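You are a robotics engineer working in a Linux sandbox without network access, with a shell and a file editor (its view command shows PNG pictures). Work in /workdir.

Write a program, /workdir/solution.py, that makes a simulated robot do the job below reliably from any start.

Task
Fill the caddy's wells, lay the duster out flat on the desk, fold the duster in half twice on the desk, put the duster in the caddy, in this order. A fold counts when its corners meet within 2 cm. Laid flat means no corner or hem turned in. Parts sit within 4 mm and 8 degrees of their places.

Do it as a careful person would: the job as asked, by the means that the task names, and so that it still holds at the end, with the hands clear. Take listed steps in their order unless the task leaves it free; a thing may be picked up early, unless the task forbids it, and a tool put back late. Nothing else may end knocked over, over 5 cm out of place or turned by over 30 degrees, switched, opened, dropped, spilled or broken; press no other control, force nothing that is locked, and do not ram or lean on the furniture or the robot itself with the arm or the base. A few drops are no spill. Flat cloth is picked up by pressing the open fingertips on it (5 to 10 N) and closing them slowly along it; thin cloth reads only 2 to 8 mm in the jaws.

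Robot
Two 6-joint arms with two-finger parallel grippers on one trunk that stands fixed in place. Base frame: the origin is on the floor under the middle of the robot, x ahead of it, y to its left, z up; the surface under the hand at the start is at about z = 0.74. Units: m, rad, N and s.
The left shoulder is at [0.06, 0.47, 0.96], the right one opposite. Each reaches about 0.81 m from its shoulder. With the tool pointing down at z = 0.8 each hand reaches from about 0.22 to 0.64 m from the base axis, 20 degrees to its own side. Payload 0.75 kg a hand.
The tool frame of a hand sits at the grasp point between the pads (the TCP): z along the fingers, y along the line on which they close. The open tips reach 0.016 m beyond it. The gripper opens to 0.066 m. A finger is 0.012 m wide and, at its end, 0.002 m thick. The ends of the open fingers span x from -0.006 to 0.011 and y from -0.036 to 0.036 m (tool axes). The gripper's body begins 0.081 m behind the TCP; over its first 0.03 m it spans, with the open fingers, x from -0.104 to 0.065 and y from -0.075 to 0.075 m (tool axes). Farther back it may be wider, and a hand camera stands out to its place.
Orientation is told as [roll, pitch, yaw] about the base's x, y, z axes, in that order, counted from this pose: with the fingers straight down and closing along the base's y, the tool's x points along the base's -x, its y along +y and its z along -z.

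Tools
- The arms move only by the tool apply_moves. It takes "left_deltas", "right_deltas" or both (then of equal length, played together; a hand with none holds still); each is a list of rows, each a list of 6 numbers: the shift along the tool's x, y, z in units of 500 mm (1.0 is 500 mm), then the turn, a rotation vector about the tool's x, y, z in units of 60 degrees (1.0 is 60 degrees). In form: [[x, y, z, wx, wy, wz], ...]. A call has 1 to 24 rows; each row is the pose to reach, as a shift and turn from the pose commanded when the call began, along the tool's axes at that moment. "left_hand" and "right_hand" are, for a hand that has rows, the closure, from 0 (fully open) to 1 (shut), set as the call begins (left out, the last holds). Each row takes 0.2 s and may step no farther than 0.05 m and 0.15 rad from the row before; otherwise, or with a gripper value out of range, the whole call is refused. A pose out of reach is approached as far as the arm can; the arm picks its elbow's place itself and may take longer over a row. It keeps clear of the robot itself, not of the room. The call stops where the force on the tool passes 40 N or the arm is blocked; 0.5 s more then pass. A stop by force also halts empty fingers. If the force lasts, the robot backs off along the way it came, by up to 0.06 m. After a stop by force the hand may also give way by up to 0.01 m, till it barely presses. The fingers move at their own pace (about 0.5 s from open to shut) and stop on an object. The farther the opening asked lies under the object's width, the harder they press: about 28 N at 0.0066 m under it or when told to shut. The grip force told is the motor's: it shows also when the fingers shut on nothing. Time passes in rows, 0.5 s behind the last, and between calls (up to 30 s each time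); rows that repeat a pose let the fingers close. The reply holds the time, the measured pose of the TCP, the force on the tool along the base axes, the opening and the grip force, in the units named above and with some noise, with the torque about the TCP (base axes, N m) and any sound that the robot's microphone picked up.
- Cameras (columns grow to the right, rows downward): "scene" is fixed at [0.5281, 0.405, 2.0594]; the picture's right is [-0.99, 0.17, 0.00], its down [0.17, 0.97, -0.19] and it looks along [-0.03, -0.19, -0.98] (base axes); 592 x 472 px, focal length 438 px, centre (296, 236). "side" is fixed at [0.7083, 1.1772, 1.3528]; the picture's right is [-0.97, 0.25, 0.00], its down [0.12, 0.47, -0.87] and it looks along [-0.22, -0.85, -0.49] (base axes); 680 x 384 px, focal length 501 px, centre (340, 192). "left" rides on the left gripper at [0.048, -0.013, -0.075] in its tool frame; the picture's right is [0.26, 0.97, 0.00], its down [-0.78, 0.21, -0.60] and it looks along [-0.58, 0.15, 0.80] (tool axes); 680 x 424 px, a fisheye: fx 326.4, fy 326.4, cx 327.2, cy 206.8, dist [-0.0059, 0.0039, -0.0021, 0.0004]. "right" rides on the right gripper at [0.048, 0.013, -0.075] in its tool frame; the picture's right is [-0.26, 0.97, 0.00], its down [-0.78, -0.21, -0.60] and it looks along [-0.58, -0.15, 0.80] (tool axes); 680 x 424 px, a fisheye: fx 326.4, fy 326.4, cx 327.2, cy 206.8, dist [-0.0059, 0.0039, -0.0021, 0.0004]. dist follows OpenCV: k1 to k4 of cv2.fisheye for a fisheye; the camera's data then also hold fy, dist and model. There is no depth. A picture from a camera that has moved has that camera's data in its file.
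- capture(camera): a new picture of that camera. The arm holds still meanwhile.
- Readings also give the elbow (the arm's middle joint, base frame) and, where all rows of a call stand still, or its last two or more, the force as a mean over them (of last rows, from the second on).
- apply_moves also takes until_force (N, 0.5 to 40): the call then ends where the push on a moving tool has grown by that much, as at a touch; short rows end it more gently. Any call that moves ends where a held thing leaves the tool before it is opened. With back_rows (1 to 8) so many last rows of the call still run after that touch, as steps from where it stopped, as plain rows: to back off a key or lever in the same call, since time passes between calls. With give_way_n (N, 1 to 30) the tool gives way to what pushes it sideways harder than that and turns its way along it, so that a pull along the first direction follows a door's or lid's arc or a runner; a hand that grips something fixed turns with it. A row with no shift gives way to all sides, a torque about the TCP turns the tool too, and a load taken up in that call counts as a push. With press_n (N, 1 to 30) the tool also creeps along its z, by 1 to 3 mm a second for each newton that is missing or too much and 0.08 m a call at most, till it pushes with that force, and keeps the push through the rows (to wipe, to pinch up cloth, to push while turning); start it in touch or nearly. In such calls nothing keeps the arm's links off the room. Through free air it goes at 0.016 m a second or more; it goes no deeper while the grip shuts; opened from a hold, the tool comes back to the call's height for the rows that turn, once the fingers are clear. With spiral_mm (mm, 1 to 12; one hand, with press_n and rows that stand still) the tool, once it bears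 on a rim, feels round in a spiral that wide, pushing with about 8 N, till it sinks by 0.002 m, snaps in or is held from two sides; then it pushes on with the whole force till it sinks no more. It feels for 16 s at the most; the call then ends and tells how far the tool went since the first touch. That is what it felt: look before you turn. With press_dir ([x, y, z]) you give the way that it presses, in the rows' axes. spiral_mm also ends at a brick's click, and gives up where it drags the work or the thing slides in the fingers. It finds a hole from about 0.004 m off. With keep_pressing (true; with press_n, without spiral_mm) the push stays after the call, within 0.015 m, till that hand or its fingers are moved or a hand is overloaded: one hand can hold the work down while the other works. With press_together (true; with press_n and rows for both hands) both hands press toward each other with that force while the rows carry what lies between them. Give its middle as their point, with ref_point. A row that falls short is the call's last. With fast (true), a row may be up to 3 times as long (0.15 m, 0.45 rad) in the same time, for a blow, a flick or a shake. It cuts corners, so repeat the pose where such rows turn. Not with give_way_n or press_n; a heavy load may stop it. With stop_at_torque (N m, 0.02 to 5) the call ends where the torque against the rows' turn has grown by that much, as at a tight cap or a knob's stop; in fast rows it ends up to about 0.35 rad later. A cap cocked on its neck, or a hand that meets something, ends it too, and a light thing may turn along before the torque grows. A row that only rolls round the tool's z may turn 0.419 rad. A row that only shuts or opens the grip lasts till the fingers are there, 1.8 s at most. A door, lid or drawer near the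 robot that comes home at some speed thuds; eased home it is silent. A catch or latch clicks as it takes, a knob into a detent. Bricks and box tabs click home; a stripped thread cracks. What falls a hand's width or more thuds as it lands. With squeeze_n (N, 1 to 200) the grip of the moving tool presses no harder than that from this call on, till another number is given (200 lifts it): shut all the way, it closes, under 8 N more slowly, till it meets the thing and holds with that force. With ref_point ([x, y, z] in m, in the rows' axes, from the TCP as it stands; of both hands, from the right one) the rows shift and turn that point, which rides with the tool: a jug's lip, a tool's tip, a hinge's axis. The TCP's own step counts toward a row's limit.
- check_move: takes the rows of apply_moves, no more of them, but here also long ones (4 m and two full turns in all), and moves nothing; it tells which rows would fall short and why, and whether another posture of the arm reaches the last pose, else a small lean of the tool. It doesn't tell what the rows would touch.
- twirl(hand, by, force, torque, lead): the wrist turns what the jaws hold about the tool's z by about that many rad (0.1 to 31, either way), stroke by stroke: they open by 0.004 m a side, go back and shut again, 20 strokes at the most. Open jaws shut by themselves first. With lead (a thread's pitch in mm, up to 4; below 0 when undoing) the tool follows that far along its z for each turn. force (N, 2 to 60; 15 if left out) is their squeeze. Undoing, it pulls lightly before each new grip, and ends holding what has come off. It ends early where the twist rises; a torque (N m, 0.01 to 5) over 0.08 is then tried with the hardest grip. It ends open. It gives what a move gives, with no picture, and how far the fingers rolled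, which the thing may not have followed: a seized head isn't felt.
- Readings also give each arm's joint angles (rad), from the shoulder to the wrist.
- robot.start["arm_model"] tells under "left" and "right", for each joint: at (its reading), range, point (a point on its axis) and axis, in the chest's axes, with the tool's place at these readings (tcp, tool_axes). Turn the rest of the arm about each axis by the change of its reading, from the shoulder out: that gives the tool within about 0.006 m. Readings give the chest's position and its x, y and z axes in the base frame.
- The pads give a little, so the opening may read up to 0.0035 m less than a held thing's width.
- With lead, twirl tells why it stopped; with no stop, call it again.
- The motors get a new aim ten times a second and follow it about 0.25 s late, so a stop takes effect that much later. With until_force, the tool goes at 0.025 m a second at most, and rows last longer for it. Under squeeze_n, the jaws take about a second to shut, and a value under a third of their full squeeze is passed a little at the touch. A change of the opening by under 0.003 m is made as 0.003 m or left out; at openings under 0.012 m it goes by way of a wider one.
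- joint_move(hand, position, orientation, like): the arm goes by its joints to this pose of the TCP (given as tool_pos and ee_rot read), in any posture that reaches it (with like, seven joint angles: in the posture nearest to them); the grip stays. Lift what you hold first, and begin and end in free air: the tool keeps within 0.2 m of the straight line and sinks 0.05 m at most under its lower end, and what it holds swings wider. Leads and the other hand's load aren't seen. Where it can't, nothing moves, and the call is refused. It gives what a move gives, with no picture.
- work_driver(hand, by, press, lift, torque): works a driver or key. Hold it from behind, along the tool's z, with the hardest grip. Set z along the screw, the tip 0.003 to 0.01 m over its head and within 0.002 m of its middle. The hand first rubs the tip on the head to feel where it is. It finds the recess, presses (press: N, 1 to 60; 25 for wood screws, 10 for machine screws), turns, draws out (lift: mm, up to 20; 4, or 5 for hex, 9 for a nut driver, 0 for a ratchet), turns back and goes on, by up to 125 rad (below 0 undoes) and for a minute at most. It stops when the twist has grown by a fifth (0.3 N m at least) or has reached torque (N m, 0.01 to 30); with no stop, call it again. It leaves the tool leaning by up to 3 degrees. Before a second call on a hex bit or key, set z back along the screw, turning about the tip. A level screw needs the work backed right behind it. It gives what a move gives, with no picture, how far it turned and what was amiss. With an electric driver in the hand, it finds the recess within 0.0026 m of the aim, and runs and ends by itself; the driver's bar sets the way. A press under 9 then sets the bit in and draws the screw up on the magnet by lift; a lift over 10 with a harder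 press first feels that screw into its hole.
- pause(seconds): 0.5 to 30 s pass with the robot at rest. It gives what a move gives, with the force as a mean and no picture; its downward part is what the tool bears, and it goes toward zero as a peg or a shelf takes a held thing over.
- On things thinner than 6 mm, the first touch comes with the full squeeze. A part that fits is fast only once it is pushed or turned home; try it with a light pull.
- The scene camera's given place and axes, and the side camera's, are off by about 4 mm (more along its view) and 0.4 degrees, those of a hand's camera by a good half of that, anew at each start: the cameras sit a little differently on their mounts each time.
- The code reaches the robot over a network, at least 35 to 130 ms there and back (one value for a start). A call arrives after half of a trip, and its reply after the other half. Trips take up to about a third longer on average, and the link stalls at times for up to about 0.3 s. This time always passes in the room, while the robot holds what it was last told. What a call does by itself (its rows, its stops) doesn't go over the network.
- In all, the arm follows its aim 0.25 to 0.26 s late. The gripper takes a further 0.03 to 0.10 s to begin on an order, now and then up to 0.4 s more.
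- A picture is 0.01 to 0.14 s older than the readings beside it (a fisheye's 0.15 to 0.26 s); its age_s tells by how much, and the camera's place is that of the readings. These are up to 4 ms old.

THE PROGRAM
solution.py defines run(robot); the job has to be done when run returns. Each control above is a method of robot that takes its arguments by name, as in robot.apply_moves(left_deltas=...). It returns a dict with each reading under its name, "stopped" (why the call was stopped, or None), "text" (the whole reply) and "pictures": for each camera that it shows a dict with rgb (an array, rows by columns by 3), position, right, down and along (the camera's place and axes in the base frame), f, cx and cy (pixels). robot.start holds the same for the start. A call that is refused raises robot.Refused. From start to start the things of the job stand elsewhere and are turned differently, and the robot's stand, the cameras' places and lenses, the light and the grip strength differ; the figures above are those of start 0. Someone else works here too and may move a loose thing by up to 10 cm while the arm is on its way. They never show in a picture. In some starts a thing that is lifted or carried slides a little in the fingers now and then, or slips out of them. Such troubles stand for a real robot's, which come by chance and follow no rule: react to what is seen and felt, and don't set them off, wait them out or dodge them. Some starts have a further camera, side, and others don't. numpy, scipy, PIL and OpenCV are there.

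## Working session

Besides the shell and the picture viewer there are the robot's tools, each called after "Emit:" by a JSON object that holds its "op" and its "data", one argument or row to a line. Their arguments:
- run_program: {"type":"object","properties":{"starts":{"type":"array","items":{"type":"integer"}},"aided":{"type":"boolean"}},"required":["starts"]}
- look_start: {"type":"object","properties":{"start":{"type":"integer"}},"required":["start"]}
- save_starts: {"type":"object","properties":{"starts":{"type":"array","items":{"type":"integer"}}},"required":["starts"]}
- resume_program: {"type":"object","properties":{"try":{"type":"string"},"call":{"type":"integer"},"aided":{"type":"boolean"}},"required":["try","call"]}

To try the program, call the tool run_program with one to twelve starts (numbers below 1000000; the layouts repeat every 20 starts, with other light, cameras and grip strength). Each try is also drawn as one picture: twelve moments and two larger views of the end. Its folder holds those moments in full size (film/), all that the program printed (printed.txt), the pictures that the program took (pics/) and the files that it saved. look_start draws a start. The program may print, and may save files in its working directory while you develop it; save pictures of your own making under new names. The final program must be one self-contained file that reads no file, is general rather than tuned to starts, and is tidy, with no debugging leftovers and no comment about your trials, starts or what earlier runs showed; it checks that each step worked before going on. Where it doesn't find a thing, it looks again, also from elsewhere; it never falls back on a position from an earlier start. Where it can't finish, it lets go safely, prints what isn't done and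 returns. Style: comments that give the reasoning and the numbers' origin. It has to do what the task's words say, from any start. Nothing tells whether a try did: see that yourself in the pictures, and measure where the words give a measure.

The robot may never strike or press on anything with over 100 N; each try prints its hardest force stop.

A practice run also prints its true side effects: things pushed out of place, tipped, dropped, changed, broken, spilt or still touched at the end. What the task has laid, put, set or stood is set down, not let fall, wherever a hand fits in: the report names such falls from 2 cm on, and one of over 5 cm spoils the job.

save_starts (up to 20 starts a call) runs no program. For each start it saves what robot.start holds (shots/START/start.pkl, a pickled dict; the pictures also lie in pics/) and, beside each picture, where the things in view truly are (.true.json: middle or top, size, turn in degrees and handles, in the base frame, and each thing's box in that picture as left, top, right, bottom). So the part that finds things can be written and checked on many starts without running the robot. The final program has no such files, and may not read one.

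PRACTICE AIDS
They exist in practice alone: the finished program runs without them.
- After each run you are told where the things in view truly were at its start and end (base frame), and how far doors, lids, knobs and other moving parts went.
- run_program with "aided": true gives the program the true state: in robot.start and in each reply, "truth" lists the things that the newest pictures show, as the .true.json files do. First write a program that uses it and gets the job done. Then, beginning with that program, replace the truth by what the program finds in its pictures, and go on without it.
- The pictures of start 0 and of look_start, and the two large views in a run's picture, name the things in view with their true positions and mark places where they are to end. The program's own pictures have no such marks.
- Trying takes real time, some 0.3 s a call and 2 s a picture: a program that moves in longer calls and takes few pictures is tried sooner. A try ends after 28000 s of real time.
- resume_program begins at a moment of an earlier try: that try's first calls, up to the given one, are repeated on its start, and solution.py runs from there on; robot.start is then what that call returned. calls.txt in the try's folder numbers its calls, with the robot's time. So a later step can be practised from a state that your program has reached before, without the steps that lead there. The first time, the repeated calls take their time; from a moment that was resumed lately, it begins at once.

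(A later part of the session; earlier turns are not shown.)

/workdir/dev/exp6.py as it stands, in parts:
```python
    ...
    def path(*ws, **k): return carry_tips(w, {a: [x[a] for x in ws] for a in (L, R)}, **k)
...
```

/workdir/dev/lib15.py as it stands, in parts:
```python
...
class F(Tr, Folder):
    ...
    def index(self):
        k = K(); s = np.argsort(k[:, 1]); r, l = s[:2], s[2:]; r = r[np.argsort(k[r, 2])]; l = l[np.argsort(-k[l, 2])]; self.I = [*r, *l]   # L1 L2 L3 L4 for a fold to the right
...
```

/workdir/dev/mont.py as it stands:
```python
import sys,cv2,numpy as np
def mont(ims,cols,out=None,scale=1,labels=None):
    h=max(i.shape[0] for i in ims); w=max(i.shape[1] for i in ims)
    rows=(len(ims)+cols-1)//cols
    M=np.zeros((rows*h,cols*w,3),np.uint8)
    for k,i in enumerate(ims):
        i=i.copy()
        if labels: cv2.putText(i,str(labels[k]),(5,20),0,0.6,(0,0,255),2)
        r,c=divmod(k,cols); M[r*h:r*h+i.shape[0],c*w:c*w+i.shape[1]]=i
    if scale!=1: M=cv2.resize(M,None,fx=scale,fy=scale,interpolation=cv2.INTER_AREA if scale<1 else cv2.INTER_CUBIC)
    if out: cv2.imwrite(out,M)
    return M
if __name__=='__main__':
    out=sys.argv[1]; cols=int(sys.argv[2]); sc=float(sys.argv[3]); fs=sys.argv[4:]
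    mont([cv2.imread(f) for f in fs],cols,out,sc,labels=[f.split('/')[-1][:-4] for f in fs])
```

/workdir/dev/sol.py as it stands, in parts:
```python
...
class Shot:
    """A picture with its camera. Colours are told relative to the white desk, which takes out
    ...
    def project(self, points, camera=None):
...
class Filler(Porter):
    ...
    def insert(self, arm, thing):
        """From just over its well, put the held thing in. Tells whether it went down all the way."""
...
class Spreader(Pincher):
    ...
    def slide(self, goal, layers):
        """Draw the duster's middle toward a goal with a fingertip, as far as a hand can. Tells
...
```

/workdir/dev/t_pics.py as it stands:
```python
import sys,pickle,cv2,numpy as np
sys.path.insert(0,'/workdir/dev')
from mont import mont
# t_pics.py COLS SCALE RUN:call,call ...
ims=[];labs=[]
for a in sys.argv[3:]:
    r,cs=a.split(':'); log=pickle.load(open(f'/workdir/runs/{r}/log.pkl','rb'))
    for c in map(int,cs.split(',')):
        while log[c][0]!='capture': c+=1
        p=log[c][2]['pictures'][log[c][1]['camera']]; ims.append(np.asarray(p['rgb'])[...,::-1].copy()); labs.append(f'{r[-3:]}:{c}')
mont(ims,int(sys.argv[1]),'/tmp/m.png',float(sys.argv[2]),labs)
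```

```bash
cd /workdir; cat dev/t_calls.py; python3 dev/t_calls.py 032_start346 296 313
```

```text
import sys,pickle,numpy as np
log=pickle.load(open(f'/workdir/runs/{sys.argv[1]}/log.pkl','rb'))
for i in range(int(sys.argv[2]),int(sys.argv[3])+1):
    n,k,o=log[i]
    if 'left_tool_pos' not in o: print(i,n,k,o if 'refused' in o else ''); continue
    s=' '.join('%s %s f%s w%.1f g%.0f'%(a[0],np.round(np.array(o[a+'_tool_pos'])*1000).astype(int).tolist(),np.round(o[a+'_force']).astype(int).tolist(),o[a+'_width']*1000,o[a+'_grip_force']) for a in ('left','right'))
    print(i,n[:7],{a:(len(b) if isinstance(b,list) else b if isinstance(b,str) else round(b,2)) for a,b in k.items() if a not in('position','orientation','like')},s,(o['stopped'] or '')[:70])
296 capture {'camera': 'scene'} 
297 apply_m {'right_deltas': 1, 'right_hand': 0.55, 'left_deltas': 1, 'left_hand': 0.55} l [132, 233, 1076] f[1, -1, 2] w30.0 g0 r [128, -231, 1089] f[1, 1, 0] w28.7 g0 
298 joint_m {'hand': 'right'} l [132, 233, 1076] f[1, -1, 0] w30.0 g0 r [374, -61, 928] f[-8, -12, -2] w28.7 g0 
299 apply_m {'right_deltas': 5} l [132, 233, 1076] f[2, 0, 0] w30.0 g0 r [378, -59, 826] f[2, 2, 4] w28.7 g0 
300 capture {'camera': 'right'} 
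301 joint_m {'hand': 'left'} l [292, 178, 927] f[-7, 11, -2] w30.0 g0 r [377, -59, 825] f[1, 1, 4] w28.7 g0 
302 apply_m {'left_deltas': 5} l [301, 160, 850] f[-2, 4, 38] w30.0 g0 r [378, -82, 789] f[4, -3, -24] w28.7 g0 
303 capture {'camera': 'left'} 
304 apply_m {'right_deltas': 4, 'left_deltas': 4} l [297, 176, 810] f[0, 2, 3] w30.0 g0 r [379, -78, 756] f[1, 2, 3] w29.4 g2 stopped in row 4 (left hand): the force on the tool passed its limit a
305 apply_m {'right_deltas': 8, 'left_deltas': 8} l [302, 176, 807] f[-1, 2, 5] w30.0 g0 r [379, -78, 756] f[1, 2, 4] w30.9 g2 stopped in row 6 (left hand): the force on the tool passed its limit a
306 apply_m {'right_deltas': 15, 'left_deltas': 15} l [303, 175, 805] f[-1, 3, 6] w30.0 g0 r [381, -78, 756] f[0, 1, 6] w31.1 g3 stopped in row 10 (left hand): the force on the tool passed its limit 
307 apply_m {'right_deltas': 2, 'left_deltas': 2} l [303, 175, 806] f[-2, 4, 4] w30.0 g0 r [382, -78, 756] f[0, 1, 15] w31.6 g5 
308 apply_m {'right_deltas': 2, 'left_deltas': 2} l [303, 174, 806] f[-3, 7, 9] w30.0 g0 r [382, -78, 756] f[0, 1, 8] w31.5 g4 
309 apply_m {'right_deltas': 2, 'left_deltas': 2} l [304, 174, 805] f[-3, 8, 11] w30.0 g0 r [382, -78, 756] f[1, 1, 11] w31.4 g4 
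310 apply_m {'squeeze_n': 60, 'right_deltas': 3, 'right_hand': 1.0, 'left_deltas': 3, 'left_hand': 1.0} l [304, 173, 804] f[-1, 2, 5] w0.0 g19 r [383, -78, 756] f[-6, -9, 3] w0.0 g19 
311 apply_m {'right_deltas': 1, 'right_hand': 0.61, 'left_deltas': 1, 'left_hand': 0.61} l [305, 173, 804] f[0, 1, 7] w26.0 g0 r [386, -78, 756] f[-4, -7, 4] w25.6 g0 
312 apply_m {'right_deltas': 7, 'left_deltas': 7} l [306, 177, 899] f[-2, 0, -8] w26.0 g0 r [389, -75, 858] f[0, 0, -6] w26.0 g0 
313 apply_m {'left_deltas': 3} l [307, 177, 1004] f[0, -1, -6] w26.0 g0 r [389, -75, 859] f[0, 1, -6] w26.0 g0 
```

```bash
cd /workdir; python3 - <<'EOF'
import pickle,numpy as np
for run,calls in (('032_start346',(299,301,302,304)),('032_start343',(386,387,388,390))):
    log=pickle.load(open(f'runs/{run}/log.pkl','rb'))
    for i in calls:
        n,k,o=log[i]
        if 'left_ee_rot' in o: print(i,n,[(np.round(o[a+'_tool_pos'],3).tolist(),np.round(o[a+'_ee_rot'],2).tolist(),np.round(o[a+'_elbow'],2).tolist()) for a in ('left','right')], o['text'][-300:] if i in (304,390) else '')
EOF
python3 dev/t_pics.py 3 1 032_start346:296,300,303
```

```text
299 apply_moves [([0.132, 0.233, 1.076], [0.02, 0.02, -2.21], [0.05, 0.52, 1.26]), ([0.378, -0.059, 0.826], [-0.12, 0.02, 1.91], [0.2, -0.28, 1.16])] 
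301 joint_move [([0.292, 0.178, 0.927], [0.16, 0.5, -1.16], [0.15, 0.32, 1.21]), ([0.377, -0.059, 0.825], [-0.12, 0.02, 1.91], [0.2, -0.28, 1.16])] 
302 apply_moves [([0.301, 0.16, 0.85], [0.17, 0.38, -1.16], [0.16, 0.3, 1.19]), ([0.378, -0.082, 0.789], [-0.06, 0.1, 1.91], [0.21, -0.27, 1.14])] 
304 apply_moves [([0.297, 0.176, 0.81], [0.16, 0.4, -1.17], [0.17, 0.29, 1.18]), ([0.379, -0.078, 0.756], [-0.06, 0.09, 1.92], [0.21, -0.26, 1.13])] ]
chest axes: [[1.0, 0.0, 0.0003], [0.0, 1.0, -0.0001], [-0.0003, 0.0001, 1.0]]
stops so far: 1, the hardest at 40 N
stopped in row 4 (left hand): the force on the tool passed its limit at 40 N (the readings are from after the stop) (hand on the other arm); the commanded pose is now the measured one
387 joint_move [([0.295, 0.176, 0.928], [0.16, 0.5, -1.2], [0.15, 0.32, 1.21]), ([0.376, -0.06, 0.827], [-0.16, 0.04, 1.9], [0.19, -0.28, 1.16])] 
388 apply_moves [([0.305, 0.157, 0.85], [0.17, 0.38, -1.22], [0.17, 0.3, 1.19]), ([0.379, -0.084, 0.792], [-0.11, 0.11, 1.9], [0.2, -0.28, 1.15])] 
390 apply_moves [([0.3, 0.179, 0.805], [0.16, 0.4, -1.23], [0.17, 0.29, 1.18]), ([0.378, -0.073, 0.757], [-0.1, 0.11, 1.91], [0.21, -0.26, 1.13])] ]
chest axes: [[1.0, 0.0, 0.0003], [0.0, 1.0, -0.0001], [-0.0003, 0.0001, 1.0]]
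stops so far: 2, the hardest at 44 N
stopped in row 4 (left hand): the force on the tool passed its limit at 44 N (the readings are from after the stop) (hand on the other arm); the commanded pose is now the measured one
```

View /tmp/m.png

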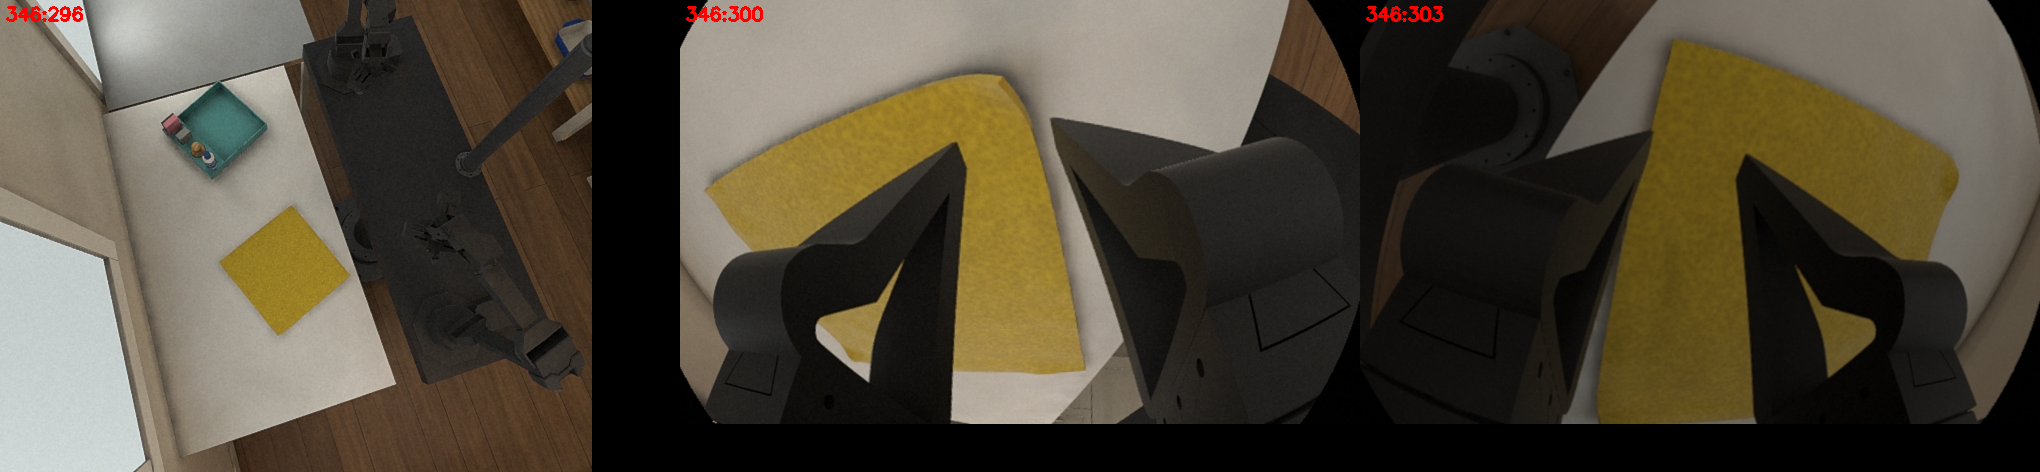

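```bash
cd /workdir; python3 dev/t_calls.py 032_start347 1004 1018 | cut -c1-200; python3 dev/t_pics.py 3 1 032_start347:1005,1010; cp /tmp/m.png /tmp/m1.png; sed -n 1,60p src/35_solids.py; grep -n "CADDY_PARTS\|TRAY_\|CADDY_SIZE =\|RIM_Z =\|WELLS =" -A1 src/40_survey.py src/47_things.py src/35_solids.py | head -60
```

```text
1004 capture {'camera': 'scene'} 
1005 capture {'camera': 'scene'} 
1006 apply_m {'right_deltas': 1, 'right_hand': 0.52} l [129, 237, 1076] f[1, -2, 0] w50.0 g0 r [138, -236, 1081] f[2, 8, 5] w33.3 g0 
1007 joint_m {'hand': 'right'} l [129, 237, 1076] f[0, -2, 0] w50.0 g0 r [502, -200, 931] f[-13, -8, -2] w33.3 g0 
1008 apply_m {'right_deltas': 5} l [129, 237, 1076] f[0, -2, 0] w50.0 g0 r [503, -199, 828] f[2, 2, 5] w33.3 g0 
1009 capture {'camera': 'right'} 
1010 apply_m {'right_deltas': 6} l [129, 237, 1076] f[0, -2, -1] w50.0 g0 r [505, -198, 993] f[-10, -7, -6] w33.3 g0 
1011 joint_m {'hand': 'right'} l [129, 237, 1076] f[1, -2, 0] w50.0 g0 r [139, -235, 1081] f[2, 8, 5] w33.3 g0 
1012 capture {'camera': 'scene'} 
1013 apply_m {'right_deltas': 1, 'right_hand': 0.52} l [129, 237, 1076] f[1, -2, 1] w50.0 g0 r [139, -236, 1081] f[2, 7, 5] w33.3 g0 
1014 joint_m {'hand': 'right'} l [129, 237, 1076] f[-1, -2, 1] w50.0 g0 r [501, -199, 931] f[-13, -7, -2] w33.3 g0 
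1015 apply_m {'right_deltas': 5} l [129, 237, 1076] f[0, -3, 0] w50.0 g0 r [501, -199, 826] f[3, 2, 3] w33.3 g0 
1016 capture {'camera': 'right'} 
1017 apply_m {'right_deltas': 6} l [129, 237, 1076] f[0, -1, 1] w50.0 g0 r [502, -200, 995] f[-12, -7, -6] w33.3 g0 
1018 joint_m {'hand': 'right'} l [129, 237, 1076] f[2, -1, 0] w50.0 g0 r [139, -236, 1081] f[2, 8, 5] w33.3 g0 
# ---------------------------------------------------------------------------------------------
# Solids, for keeping the hands off what they aren't to touch
# ---------------------------------------------------------------------------------------------
def lattice(low, high, step):
    """Points that fill a box, no farther apart than step."""
    marks = [np.linspace(a, b, int(np.ceil((b - a) / step)) + 1) for a, b in zip(low, high)]
    return np.array(list(itertools.product(*marks)))


# In the tool's frame: the fingers' rail, the block beside it, the camera, and the wrist's motors.
# The outer measures are the task's; their division was read from pictures of the hand.
HAND_BODY = np.vstack([lattice((-0.033, -0.078, -0.111), (0.033, 0.078, -0.081), 0.018),
                       lattice((-0.108, -0.026, -0.111), (-0.05, 0.026, -0.081), 0.018),
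                       lattice((0.035, -0.032, -0.1), (0.066, 0.032, -0.068), 0.016),
                       lattice((-0.035, -0.035, -0.23), (0.035, 0.035, -0.13), 0.035)])
# A finger is a wedge, 12 by 2 mm at its end and about 40 by 42 mm at the rail.
FINGER = np.array([(x, y, TIP_LENGTH - back) for back in np.arange(0, 0.097, 0.008)
                   for x in (-0.006 - 0.1 * back, 0.006 + 0.2 * back) for y in (0, 0.002 + 0.42 * back)])


def hand_points(opening):
    finger = FINGER + [0, opening / 2, 0]
    return np.vstack([HAND_BODY, finger, finger * [1, -1, 1]])


class Solid:
    """A box or a cylinder. Its pose is that of its foot's middle."""

    def __init__(self, where, size, is_round=False):
        self.pose, self.size, self.is_round = where, np.asarray(size, float), is_round

    def distance(self, points):
        out = np.abs(carry(inverse(self.pose), points) - UP * self.size[2] / 2)
        if self.is_round:
            out = np.stack([norm(out[..., :2]), 0 * out[..., 0], out[..., 2]], -1)
        out = out - self.size / 2
        return norm(np.maximum(out, 0)) + np.minimum(out.max(-1), 0)


def clearance(points, poses, solids):
    """The least distance to any of the solids that points get when carried through these poses."""
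    swept = np.vstack([carry(where, points) for where in poses])
    return min([solid.distance(swept).min() for solid in solids], default=1.0)


# The slab that the arms are bolted to, with 5 mm to spare.
STAND = Solid(pose([-0.105, 0, 0.78]), (0.6, 1.4, 0.14))
DESK = Solid(pose([0.6, 0, 0]), (2, 3, DESK_Z))


src/40_survey.py:6:CADDY_SIZE = np.array([0.25, 0.276, 0.04])
src/40_survey.py:7:TRAY_MIDDLE, TRAY_SIZE = np.array([0.0, -0.034]), np.array([0.243, 0.202])
src/40_survey.py:8:CADDY_FLOOR, RIM_Z = 0.005, DESK_Z + CADDY_SIZE[2]
src/40_survey.py:9:WELLS = {"polish bottle": ((-0.0953, 0.104), (0.0403,)), "pot brush": ((-0.0268, 0.104), (0.0523,)),
src/40_survey.py-10-         "pumice block": ((0.0407, 0.104), (0.029, 0.049)),
--
src/40_survey.py:13:CADDY_PARTS = (((0, 0.1025), (0.25, 0.071)), ((0, -0.1363), (0.25, 0.0035)),
src/40_survey.py-14-               ((-0.1233, 0), (0.0035, 0.276)), ((0.1233, 0), (0.0035, 0.276)))
--
src/40_survey.py:17:                    + [rim(TRAY_MIDDLE, TRAY_SIZE, CADDY_SIZE[2], 0.008)])
src/40_survey.py-18-DESK_CORNERS = np.c_[rectangle((0, 0), DESK_SIZE), np.zeros(4)]
```

View /tmp/m1.png

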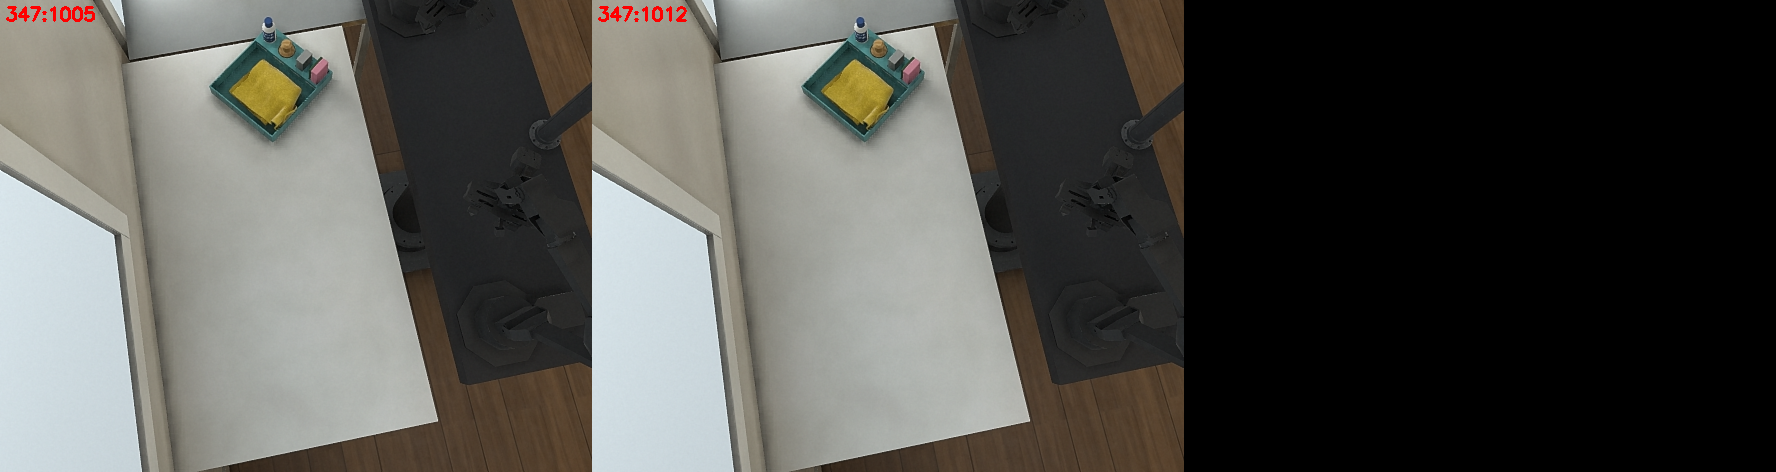

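```bash
cd /workdir; python3 dev/t_pics.py 2 1 032_start347:1009,1012; sed -n 14,195p src/40_survey.py
```

```text
               ((-0.1233, 0), (0.0035, 0.276)), ((0.1233, 0), (0.0035, 0.276)))
STAND_FRONT, STAND_TOP = 0.19, 0.92         # the slab that the arms are bolted to
CADDY_RIMS = joined([rim(middle, size, CADDY_SIZE[2], 0.004) for middle, size in WELLS.values()]
                    + [rim(TRAY_MIDDLE, TRAY_SIZE, CADDY_SIZE[2], 0.008)])
DESK_CORNERS = np.c_[rectangle((0, 0), DESK_SIZE), np.zeros(4)]
DESK_RIM = joined(straight_edge(DESK_CORNERS[a], DESK_CORNERS[b], normal, 0.02, 0.03)
                  for a, b, normal in ((0, 3, (1, 0, 0)), (3, 2, (0, -1, 0))))


def desk_margin(desk, points):
    """How far inside the desk's edges points lie."""
    return (DESK_SIZE / 2 - np.abs(points - desk[:2])).min(-1)


class Survey:
    """A Kalman filter over edges seen in all cameras.

    The readings are off by a few degrees, but nearly all of that is a fixed offset in each joint.
    What is left (play in the gears: about 0.8 mm and 0.25 degrees) is fitted anew for each picture.
    """
    PARTS = {"left": slice(0, 12), "right": slice(12, 24), "scene": slice(24, 30),
             "caddy": slice(30, 33), "desk": slice(33, 36), "play": slice(36, 42)}

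    def __init__(self, body):
        self.body = body
        hand = [0.04, 0.04, 0.04, 0.06, 0.06, 0.06, 0.0025, 0.0025, 0.004] + [0.004] * 3
        spread = np.r_[hand, hand, 0.004, 0.004, 0.008, [0.007] * 3,
                       0.02, 0.02, 0.1, 0.02, 0.02, 0.01, np.ones(6)]
        self.state, self.doubt = np.zeros(42), np.diag(spread ** 2)
        self.mounts = {arm: inverse(arm.read) @ Shot(body.robot.start["pictures"][arm.name]).given
                       for arm in body.arms}
        for arm in body.arms:
            # The task says that the fingertips lie only some millimetres from where they are read.
            joints = arm.solve(pose([0.42, 0.2 * arm.side, 0.85], tool_axes(0)))
            slope = np.zeros((3, 42))
            for k, step in enumerate(np.eye(6) * 1e-4):
                moved = arm.forward(joints + step) - arm.forward(joints)
                slope[:, self.PARTS[arm.name].start + k] = moved[:3, 3] / 1e-4
            self.doubt = np.linalg.inv(np.linalg.inv(self.doubt) + slope.T @ slope / 0.005 ** 2)

    @property
    def caddy(self):
        return self.state[self.PARTS["caddy"]].copy()

    @property
    def desk(self):
        return self.state[self.PARTS["desk"]].copy()

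    def reset(self, part, value, spread):
        where = self.PARTS[part]
        self.state[where] = value
        self.doubt[where, :] = self.doubt[:, where] = 0
        self.doubt[where, where] = np.diag(np.square(spread))

    def loosen(self, by):
        """The caddy may have been shifted by about so much."""
        where = self.PARTS["caddy"]
        self.doubt[where, where] += np.diag(np.square([by, by, 5 * by]))

    def camera(self, shot, state):
        if shot.arm is None:
            return shot.given @ nudge(state[self.PARTS["scene"]])
        mine = state[self.PARTS[shot.arm.name]]
        return (shot.arm.correction(shot.joints, mine[:6]) @ shot.given @ nudge(mine[6:])
                @ nudge(state[self.PARTS["play"]]))

    def hand(self, shot):
        """The tool's true pose when a hand's picture was taken."""
        return shot.pose @ inverse(self.mount(shot.arm))

    def mount(self, arm):
        """The true pose of a hand's camera in the tool's frame."""
        return self.mounts[arm] @ nudge(self.state[self.PARTS[arm.name]][6:])

    def shoot(self, arm=None):
        name = arm.name if arm else "scene"
        shot = Shot(self.body.robot.capture(camera=name)["pictures"][name], arm)
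        self.reset("play", 0, [0.0008] * 3 + [0.004] * 3)
        shot.pose = self.camera(shot, self.state)
        return shot

    def sightings(self, shot, state, reach, with_caddy):
        """Edge points found in a picture: (part, points in its frame, pixels, normals), and the
        share of the caddy's edges in view that was found."""
        camera, found, tally = self.camera(shot, state), [], np.zeros(2)
        caddy, desk = on_desk(state[self.PARTS["caddy"]]), on_desk(state[self.PARTS["desk"]])
        searches = [("desk", desk, DESK_RIM, shot.white, 0.1, reach)]
        if with_caddy:
            outline = box_outline(CADDY_SIZE, carry(inverse(caddy), camera[:3, 3]), 0.007,
                                  0.3 if shot.arm else 0)
            # A ratio of colours finds the outline from afar; a difference isn't biased by blur.
            image, least = (shot.teal, 0.035) if reach > 3 else (shot.teal_depth, 0.02)
            searches.append(("caddy", caddy, outline, image, least, reach))
            # The rims lie about 10 mm from other edges; a wider search would mistake them.
            apart = 0.01 * shot.focus[0] / (camera[2, 3] - RIM_Z)
            if reach <= max(apart, 6):
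                searches.append(("caddy", caddy, CADDY_RIMS, shot.teal_light, 0.03, min(reach, apart)))
        for part, frame, edge, image, least, span in searches:
            world = carried(frame, edge)
            good, pixels, across = shot.crossings(image, world, span, least, camera)
            if part == "desk":              # the stand can hide the desk's edge and pass for it
                rise = (STAND_TOP - DESK_Z) / max(camera[2, 3] - DESK_Z, STAND_TOP - DESK_Z)
                good &= world[0][:, 0] + rise * (camera[0, 3] - world[0][:, 0]) > STAND_FRONT + 0.02
                good &= sample(shot.white, pixels + 3 * across) > 0.6
            else:
                good &= sample(shot.teal, pixels + 3 * across) > 0.12 if edge is outline else True
                tally += [good.sum(), shot.shows(world[0], camera).sum()] if edge is outline or shot.arm else 0
            found.append((part, edge[0][good], pixels[good], across[good]))
        return found, tally[0] / max(tally[1], 12)

    def misfit(self, shot, state, found):
        camera = self.camera(shot, state)
        return np.concatenate([
            ((shot.project(carry(on_desk(state[self.PARTS[part]]), points), camera) - pixels)
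             * across).sum(1) for part, points, pixels, across in found])

    def fit(self, shot, reach, with_caddy=True, least=0.42):
        """Fit the state to a picture, looking for edges up to reach pixels away.

        Tells whether it fitted, with at least this share of the caddy's edges found; if not, the
        state is left as it was.
        """
        names = [shot.arm.name, "play"] if shot.arm else ["scene"]
        free = np.r_[tuple(self.PARTS[name] for name in names + ["caddy", "desk"])]
        known, state = np.linalg.inv(self.doubt), self.state.copy()
        spans = [span for span in (45, 30, 20, 12, 6, 4, 3, 2) if span <= reach]
        for span in spans[:1] + spans:
            found, share = self.sightings(shot, state, span, with_caddy)
            misfit = self.misfit(shot, state, found)
            if len(misfit) < 12:
                return False
            slope = np.zeros((len(misfit), len(state)))
            for k in free:
                moved = state.copy()
                moved[k] += 1e-5
                slope[:, k] = (self.misfit(shot, moved, found) - misfit) / 1e-5
            step = np.zeros(len(state))
            for _ in range(4):
                # Strays count little. Neighbours share their errors, so each counts as 1.5 px off.
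                weight = 1 / (1 + ((misfit + slope @ step) / (span / 4)) ** 2) / 1.5 ** 2
                total = known + slope.T @ (slope * weight[:, None])
                step = -np.linalg.solve(total, slope.T @ (weight * misfit) + known @ (state - self.state))
            state += step
        change = state - self.state
        if (with_caddy and share < max(least, 0 if shot.arm else 0.55)) or change @ known @ change > 60:
            return False
        self.state, self.doubt = state, np.linalg.inv(total)
        shot.pose = self.camera(shot, state)
        for arm in self.body.arms:
            arm.offsets = state[self.PARTS[arm.name]][:6].copy()
        return True

    def find_desk(self, shot):
        """The desk's edge nearest to the robot and its two ends, as steps in brightness."""
        plan = Plan((0.08, -0.9), (0.9, 1.1), 0.004)
        white = np.minimum(plan.view(shot, shot.white, DESK_Z, np.nan), 0.8)
        x, y = plan.xy[:, 0, 0], plan.xy[0, :, 1]
        rise = np.nan_to_num(white[2:] - white[:-2])[:, np.abs(y - 0.1) < 0.4].mean(1)
        front = x[1 + rise[x[1:-1] < 0.45].argmax()]
        rise = np.nan_to_num(white[:, 2:] - white[:, :-2])[np.abs(x - front - 0.3) < 0.27].mean(0)
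        length = int(round(DESK_SIZE[1] / plan.cell))
        right = y[1 + (rise[:-length] - rise[length:]).argmax()]
        self.reset("desk", [front + DESK_SIZE[0] / 2, right + DESK_SIZE[1] / 2, 0], [0.03, 0.03, 0.01])

    def find_caddy(self, shot):
        """The large teal patch, of which the duster may cover much. Of its four sides, the wells'
        one has the most gaps."""
        plan = Plan((0.1, -0.85), (1.05, 0.8), 0.003)
        teal = plan.view(shot, shot.teal, DESK_Z + CADDY_SIZE[2] / 2) > 0.14
        teal = cv2.morphologyEx(teal.astype(np.uint8), cv2.MORPH_OPEN, disc(2))
        patches = blobs(cv2.morphologyEx(teal, cv2.MORPH_CLOSE, disc(5)), 0.02 / plan.cell ** 2)
        if not patches:
            return False
        corners = cv2.boxPoints(cv2.minAreaRect(plan.xy[patches[0]].astype(np.float32)))
        spots = np.array([[*middle, CADDY_SIZE[2]] for middle, _ in WELLS.values()])
        solid = cv2.GaussianBlur(np.where(shot.yellow > 0.3, 0.2, np.maximum(shot.teal_depth, 0)), (0, 0), 1.5)
        places = [np.r_[corners.mean(0), heading(corners[1] - corners[0]) + k * np.pi / 2]
                  for k in range(4)]
        best = min(places, key=lambda place: sample(solid, shot.project(carry(on_desk(place), spots))).sum())
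        self.reset("caddy", best, [0.02, 0.02, 0.1])
        return self.fit(shot, 12)
```

View /tmp/m.png

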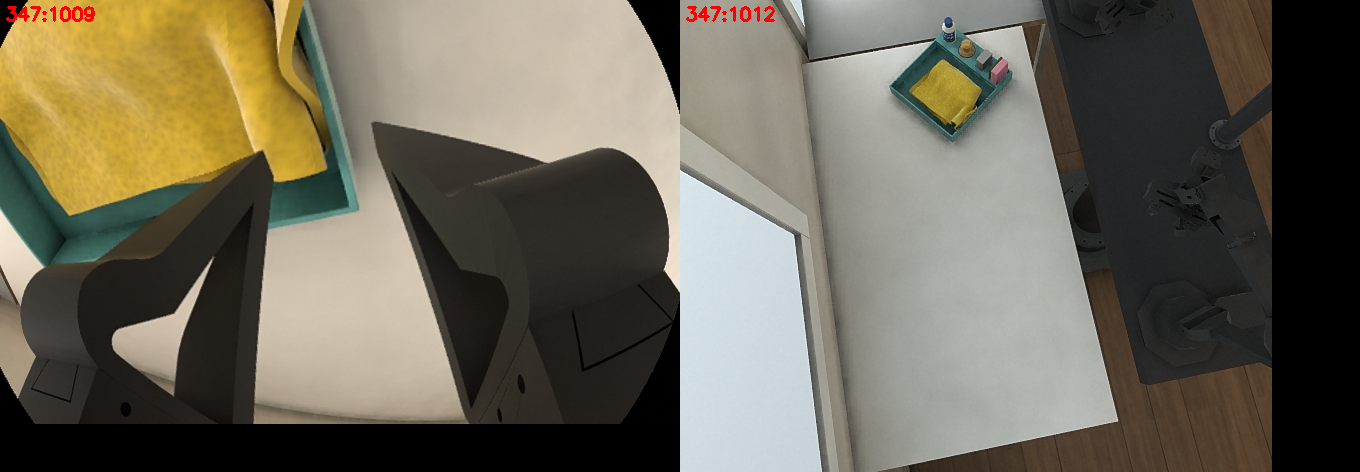

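```bash
cd /workdir; sed -n 1,135p src/30_camera.py
```

```text
# ---------------------------------------------------------------------------------------------
# Pictures
# ---------------------------------------------------------------------------------------------
def sample(image, pixels, border=0.0, nearest=False):
    """The image's values at an array of (column, row)."""
    pixels = np.asarray(pixels, np.float32)
    grid = pixels if pixels.ndim == 3 else pixels.reshape(1, -1, 2)
    values = cv2.remap(image, grid, None, cv2.INTER_NEAREST if nearest else cv2.INTER_LINEAR,
                       borderValue=(border,) * 3)
    return values.reshape(pixels.shape[:-1] + image.shape[2:])


def disc(radius):
    return cv2.getStructuringElement(cv2.MORPH_ELLIPSE, (2 * radius + 1, 2 * radius + 1))


def blobs(mask, least=1):
    """The connected parts of a mask, the largest first."""
    count, labels, stats, _ = cv2.connectedComponentsWithStats(mask.astype(np.uint8))
    order = sorted(range(1, count), key=lambda k: -stats[k, cv2.CC_STAT_AREA])
    return [labels == k for k in order if stats[k, cv2.CC_STAT_AREA] >= least]


class Shot:
    """A picture with its camera. Colours are told relative to the white desk, which takes out
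    the camera's cast and exposure."""

    def __init__(self, data, arm=None):
        self.arm = arm
        self.joints = arm.joints if arm else None
        u, _, vt = np.linalg.svd(np.array([data["right"], data["down"], data["along"]]).T)
        self.given = pose(data["position"], u @ vt)
        self.pose = self.given              # the Survey puts the true pose here
        self.focus = np.array([data["f"], data.get("fy", data["f"])])
        self.centre = np.array([data["cx"], data["cy"]]) - 0.5
        self.bend = data["dist"] if data.get("model") == "fisheye" else None
        rgb = cv2.GaussianBlur(np.asarray(data["rgb"], np.float32), (0, 0), 0.8) + 3
        self.colour = rgb / self.desk_colour(rgb)
        red, green, blue = cv2.split(self.colour)
        self.light = green
        self.white = np.minimum(np.minimum(red, green), blue)
        self.teal_depth = green - red
        self.teal = (green - red) / (green + red)
        self.yellow = (green - blue) / (green + blue)
        self.teal_light = np.where(cv2.erode(self.teal, disc(1)) > 0.12, green, np.nan).astype(np.float32)
        # The robot is near black and without hue, as is the border of a fisheye's picture.
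        most = np.maximum(np.maximum(red, green), blue)
        black = ((most < 0.42) & (most - self.white < 0.02 + 0.16 * most)).astype(np.uint8)
        black = cv2.morphologyEx(black, cv2.MORPH_OPEN, disc(3 if arm else 2))
        self.hidden = self.robot = cv2.dilate(black, disc(3 if arm else 2))

    def hide(self, things):
        """Take no edges from where these things are in the picture."""
        self.hidden = self.robot.copy()
        for thing in things:
            if thing.pose is not None:
                for points, _, inward in thing.outlines(thing.pose, self.pose[:3, 3]):
                    if ((points - self.pose[:3, 3]) @ self.pose[:3, 2]).min() > 0:
                        cv2.fillPoly(self.hidden, [np.int32(self.project(points - 0.002 * inward))], 1)

    def desk_colour(self, rgb):
        """Of all that lies where the desk is, the desk has the brightest weakest channel."""
        rows, columns = np.mgrid[0:rgb.shape[0]:4, 0:rgb.shape[1]:4]
        places = self.on_plane(np.dstack([columns, rows]), DESK_Z)
        there = (np.abs(places[..., 0] - 0.55) < 0.35) & (np.abs(places[..., 1] - 0.05) < 0.6)
        colours = rgb[::4, ::4][there] if there.sum() > 300 else rgb.reshape(-1, 3)
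        weakest = colours.min(axis=1)
        return np.median(colours[weakest > 0.78 * np.percentile(weakest, 96)], axis=0)

    def lens(self, angle):
        square = angle * angle
        k = self.bend
        return 1 + square * (k[0] + square * (k[1] + square * (k[2] + square * k[3])))

    def project(self, points, camera=None):
        camera = self.pose if camera is None else camera
        seen = (points - camera[:3, 3]) @ camera[:3, :3]
        if self.bend is None:
            scale = 1 / np.maximum(seen[..., 2], 1e-3)
        else:
            radius = norm(seen[..., :2]) + 1e-12
            angle = np.arctan2(radius, seen[..., 2])
            scale = angle * self.lens(np.minimum(angle, 1.6)) / radius
        return seen[..., :2] * scale[..., None] * self.focus + self.centre

    def rays(self, pixels):
        flat = (np.asarray(pixels, float) - self.centre) / self.focus
        radius = norm(flat)[..., None] + 1e-12
        if self.bend is None:
            angle = np.arctan(radius)
        else:
            angle = radius / self.lens(radius / self.lens(radius))
        return np.concatenate([flat / radius * np.sin(angle), np.cos(angle)], -1) @ self.pose[:3, :3].T

    def on_plane(self, pixels, z):
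        rays = self.rays(pixels)
        length = (z - self.pose[2, 3]) / np.minimum(rays[..., 2], -1e-3)
        return self.pose[:3, 3] + rays * length[..., None]

    def crossings(self, image, edge, reach, least, camera=None, or_fall=False):
        """Look across each point of an edge for the image's steepest rise along its normal.
        Where the image is NaN, nothing counts.

        Gives which points found one, the pixels where, and the normals in the picture.
        """
        points, tangents, normals = edge
        pixels = self.project(points, camera)
        across = unit(self.project(points + 1e-4 * tangents, camera) - pixels)[:, ::-1] * [1, -1]
        across *= np.sign(((self.project(points + 1e-4 * normals, camera) - pixels)
                           * across).sum(1))[:, None]
        steps = np.arange(-reach - 1.5, reach + 1.51, 0.5)
        comb = pixels[:, None] + across[:, None] * steps[None, :, None]
        profile, hidden = sample(image, comb), sample(self.hidden, comb, 1, nearest=True)
        rise = np.where(hidden[:, 4:] | hidden[:, :-4], 0, np.nan_to_num(profile[:, 4:] - profile[:, :-4]))
        rise = np.abs(rise) if or_fall else rise
        best = np.clip(rise.argmax(1), 1, rise.shape[1] - 2)
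        before, peak, after = (rise[np.arange(len(best)), best + k] for k in (-1, 0, 1))
        found = (peak > least) & (before > 0) & (after > 0) & (peak >= np.maximum(before, after))
        offset = steps[best + 2] + 0.25 * (before - after) / np.minimum(before - 2 * peak + after, -1e-9)
        return found, pixels + across * offset[:, None], across

    def shows(self, points, camera=None):
        return sample(self.hidden, self.project(points, camera), 1, nearest=True) == 0


class Plan:
    """A grid on a level plane, for seeing a picture from above. Rows run along x, columns along y."""

    def __init__(self, low, high, cell):
        self.low, self.cell = np.asarray(low, float), cell
        self.xy = np.dstack(np.meshgrid(np.arange(low[0], high[0], cell),
                                        np.arange(low[1], high[1], cell), indexing="ij"))

    def view(self, shot, image, z, border=0.0):
        points = np.dstack([self.xy, np.full(self.xy.shape[:2], z)])
```

```bash
cd /workdir; cat > dev/t_f4.py <<'EOF'
import re,glob,sys,numpy as np,itertools
np.set_printoptions(precision=1,suppress=True,linewidth=200)
P=lambda s:[list(map(int,m.split(','))) for m in re.findall(r'\((-?\d+,-?\d+)\)',s)]
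rows=[]
for f in sorted(sum((glob.glob('/workdir/runs/%s*/printed.txt'%a) for a in sys.argv[1:]),[])):
    for l in open(f):
        if ' F1 ok' in l and 'MISS' not in l: f1=np.ravel(P(l)[:2])
        if ' F2 ' in l and 'max' in l and ('VAR' in l or 'STOW' not in l and 'swivel' not in l and 'slide(' in l and l.index('max')<l.index('slide(')): rows.append(np.r_[f1,np.ravel(P(l[l.index('max'):])[:4])])
R=np.array(rows,float); R=R[np.abs(R).max(1)<50]; print(len(R),'F1',R[:,:4].mean(0),R[:,:4].std(0)); print('F2',R[:,4:].mean(0),R[:,4:].std(0))
K=R[:,4:].reshape(-1,4,2); D=(K[:,2]+K[:,3]-K[:,0]-K[:,1])/2; print('D',D.mean(0),D.std(0),'A',(K[:,1]-K[:,0]).mean(0),(K[:,1]-K[:,0]).std(0),'B',(K[:,2]-K[:,3]).mean(0),(K[:,2]-K[:,3]).std(0))
print(np.corrcoef(np.c_[R[:,:4],D].T).round(2))
rng=np.random.default_rng(0); S=rng.multivariate_normal(R.mean(0),np.cov(R.T),20000); n=np.linalg.norm
def ev(a,s,dx,dy,S=S):
    F=S[:,:4]+[a+.75*s,s,a-.75*s,s]; k=S[:,4:].reshape(-1,4,2).copy()
    A=np.array([a+.75*s,-s]); B=np.array([a-.75*s,s])
    k+=np.array([-A/2,A/2,B/2+[dx,dy],-B/2+[dx,dy]])
    f1=np.maximum(n(F[:,:2],axis=1),n(F[:,2:],axis=1))<=20; d=n(k[:,:,None]-k[:,None],axis=3)
    return f1.mean(),((d[:,0,3]<=20)&(d[:,1,2]<=20)&f1).mean(),((d[:,0,3]<=20)&(d[:,1,2]<=20)&(d[:,0,1]<=20)&(d[:,2,3]<=20)&f1).mean(),((d.max((1,2))<=20)&f1).mean(),(d.max((1,2))<=20).mean(),d.max((1,2)).mean()
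print('now',np.round(ev(0,0,0,0),3).tolist())
for s in (-5,-4,-3,-2,-1,0,1):
    b=max(itertools.product((-3,-2,-1,0),(s,),(0,1,2,3),(-3,-2,-1,0,1)),key=lambda p:ev(*p,S=S[:4000])[3]); print(b,np.round(ev(*b),3).tolist())
EOF
python3 dev/t_f4.py 032
```

```text
29 F1 [ 8.9  8.  -5.1 12.4] [3.9 2.9 4.8 3.2]
F2 [-3.2  2.8  5.4 -5.1 -2.4 -4.5  0.1  6.7] [2.2 2.2 3.6 2.4 2.7 3.  4.4 2.7]
D [-2.3  2.3] [4.6 3.8] A [ 8.7 -7.8] [3.9 2.8] B [ -2.5 -11.2] [5.7 4.2]
[[ 1.   0.5  0.5  0.1 -0.4  0.4]
 [ 0.5  1.  -0.3  0.6  0.1  0.3]
 [ 0.5 -0.3  1.  -0.6 -0.5  0.2]
 [ 0.1  0.6 -0.6  1.   0.2  0.2]
 [-0.4  0.1 -0.5  0.2  1.  -0.6]
 [ 0.4  0.3  0.2  0.2 -0.6  1. ]]
now [0.888, 0.873, 0.838, 0.723, 0.798, 17.138]
(-2, -5, 2, -3) [0.989, 0.966, 0.737, 0.707, 0.714, 17.923]
(-1, -4, 3, -2) [0.986, 0.971, 0.798, 0.756, 0.766, 17.377]
(-1, -3, 3, -2) [0.974, 0.964, 0.841, 0.793, 0.811, 16.88]
(-1, -2, 3, -2) [0.956, 0.948, 0.864, 0.81, 0.842, 16.527]
(-1, -1, 3, -2) [0.926, 0.92, 0.862, 0.806, 0.862, 16.335]
(-1, 0, 3, -2) [0.877, 0.87, 0.834, 0.779, 0.87, 16.318]
(0, 1, 3, -3) [0.821, 0.811, 0.787, 0.727, 0.841, 16.78]
```

```bash
cd /workdir; cat > dev/t_coll.py <<'EOF'
# collect the inspection pictures with their truth
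import sys,glob,pickle,re,os,numpy as np
out=[]
for run in sorted(sum((glob.glob('/workdir/runs/%s*'%a) for a in sys.argv[1:]),[])):
    text=open(run+'/printed.txt').read(); calls=[int(c) for c in re.findall(r' P(\d+)',text)]
    if not calls: continue
    log=pickle.load(open(run+'/log.pkl','rb')); T={}
    for i,(n,k,o) in enumerate(log):
        for t in o.get('truth',[]): T[t['name']+('_top' if 'top' in t else '')]=t
        if i in calls: out.append(dict(run=os.path.basename(run),call=i,cam=k['camera'],pic=o['pictures'][k['camera']],duster=T['duster'],line=[l for l in text.splitlines() if ' P%d'%i in l][0]))
pickle.dump(out,open('/workdir/dev/insp.pkl','wb')); print(len(out))
EOF
python3 dev/t_coll.py 031 032; cat > dev/t_insp.py <<'EOF'
import sys,pickle,numpy as np,cv2
sys.path.insert(0,'/workdir/dev'); from sol import *; from mont import mont
D=pickle.load(open('/workdir/dev/insp.pkl','rb')); ims=[];labs=[]
for j in map(int,sys.argv[1:]):
    d=D[j]; k=np.array(d['duster']['own_corners']); k=k[np.argsort(k[:,2])]; sh=Shot(d['pic'],None); m=k.mean(0)
    c=sh.project(m[None])[0].astype(int); rgb=np.asarray(d['pic']['rgb'])[...,::-1]
    crop=cv2.getRectSubPix(np.ascontiguousarray(rgb),(200,200),tuple(map(float,c))); ims.append(cv2.resize(crop,None,fx=2.4,fy=2.4,interpolation=cv2.INTER_CUBIC))
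    labs.append('%d '%j+' '.join('%d,%d,%d'%(*((p-m)[:2]*1000).round(),p[2]*1000-740) for p in k))
mont(ims,4,'/tmp/m.png',1,labs)
EOF
python3 dev/t_insp.py 0 1 10 11 30 31 94 96
```

```text
135
```

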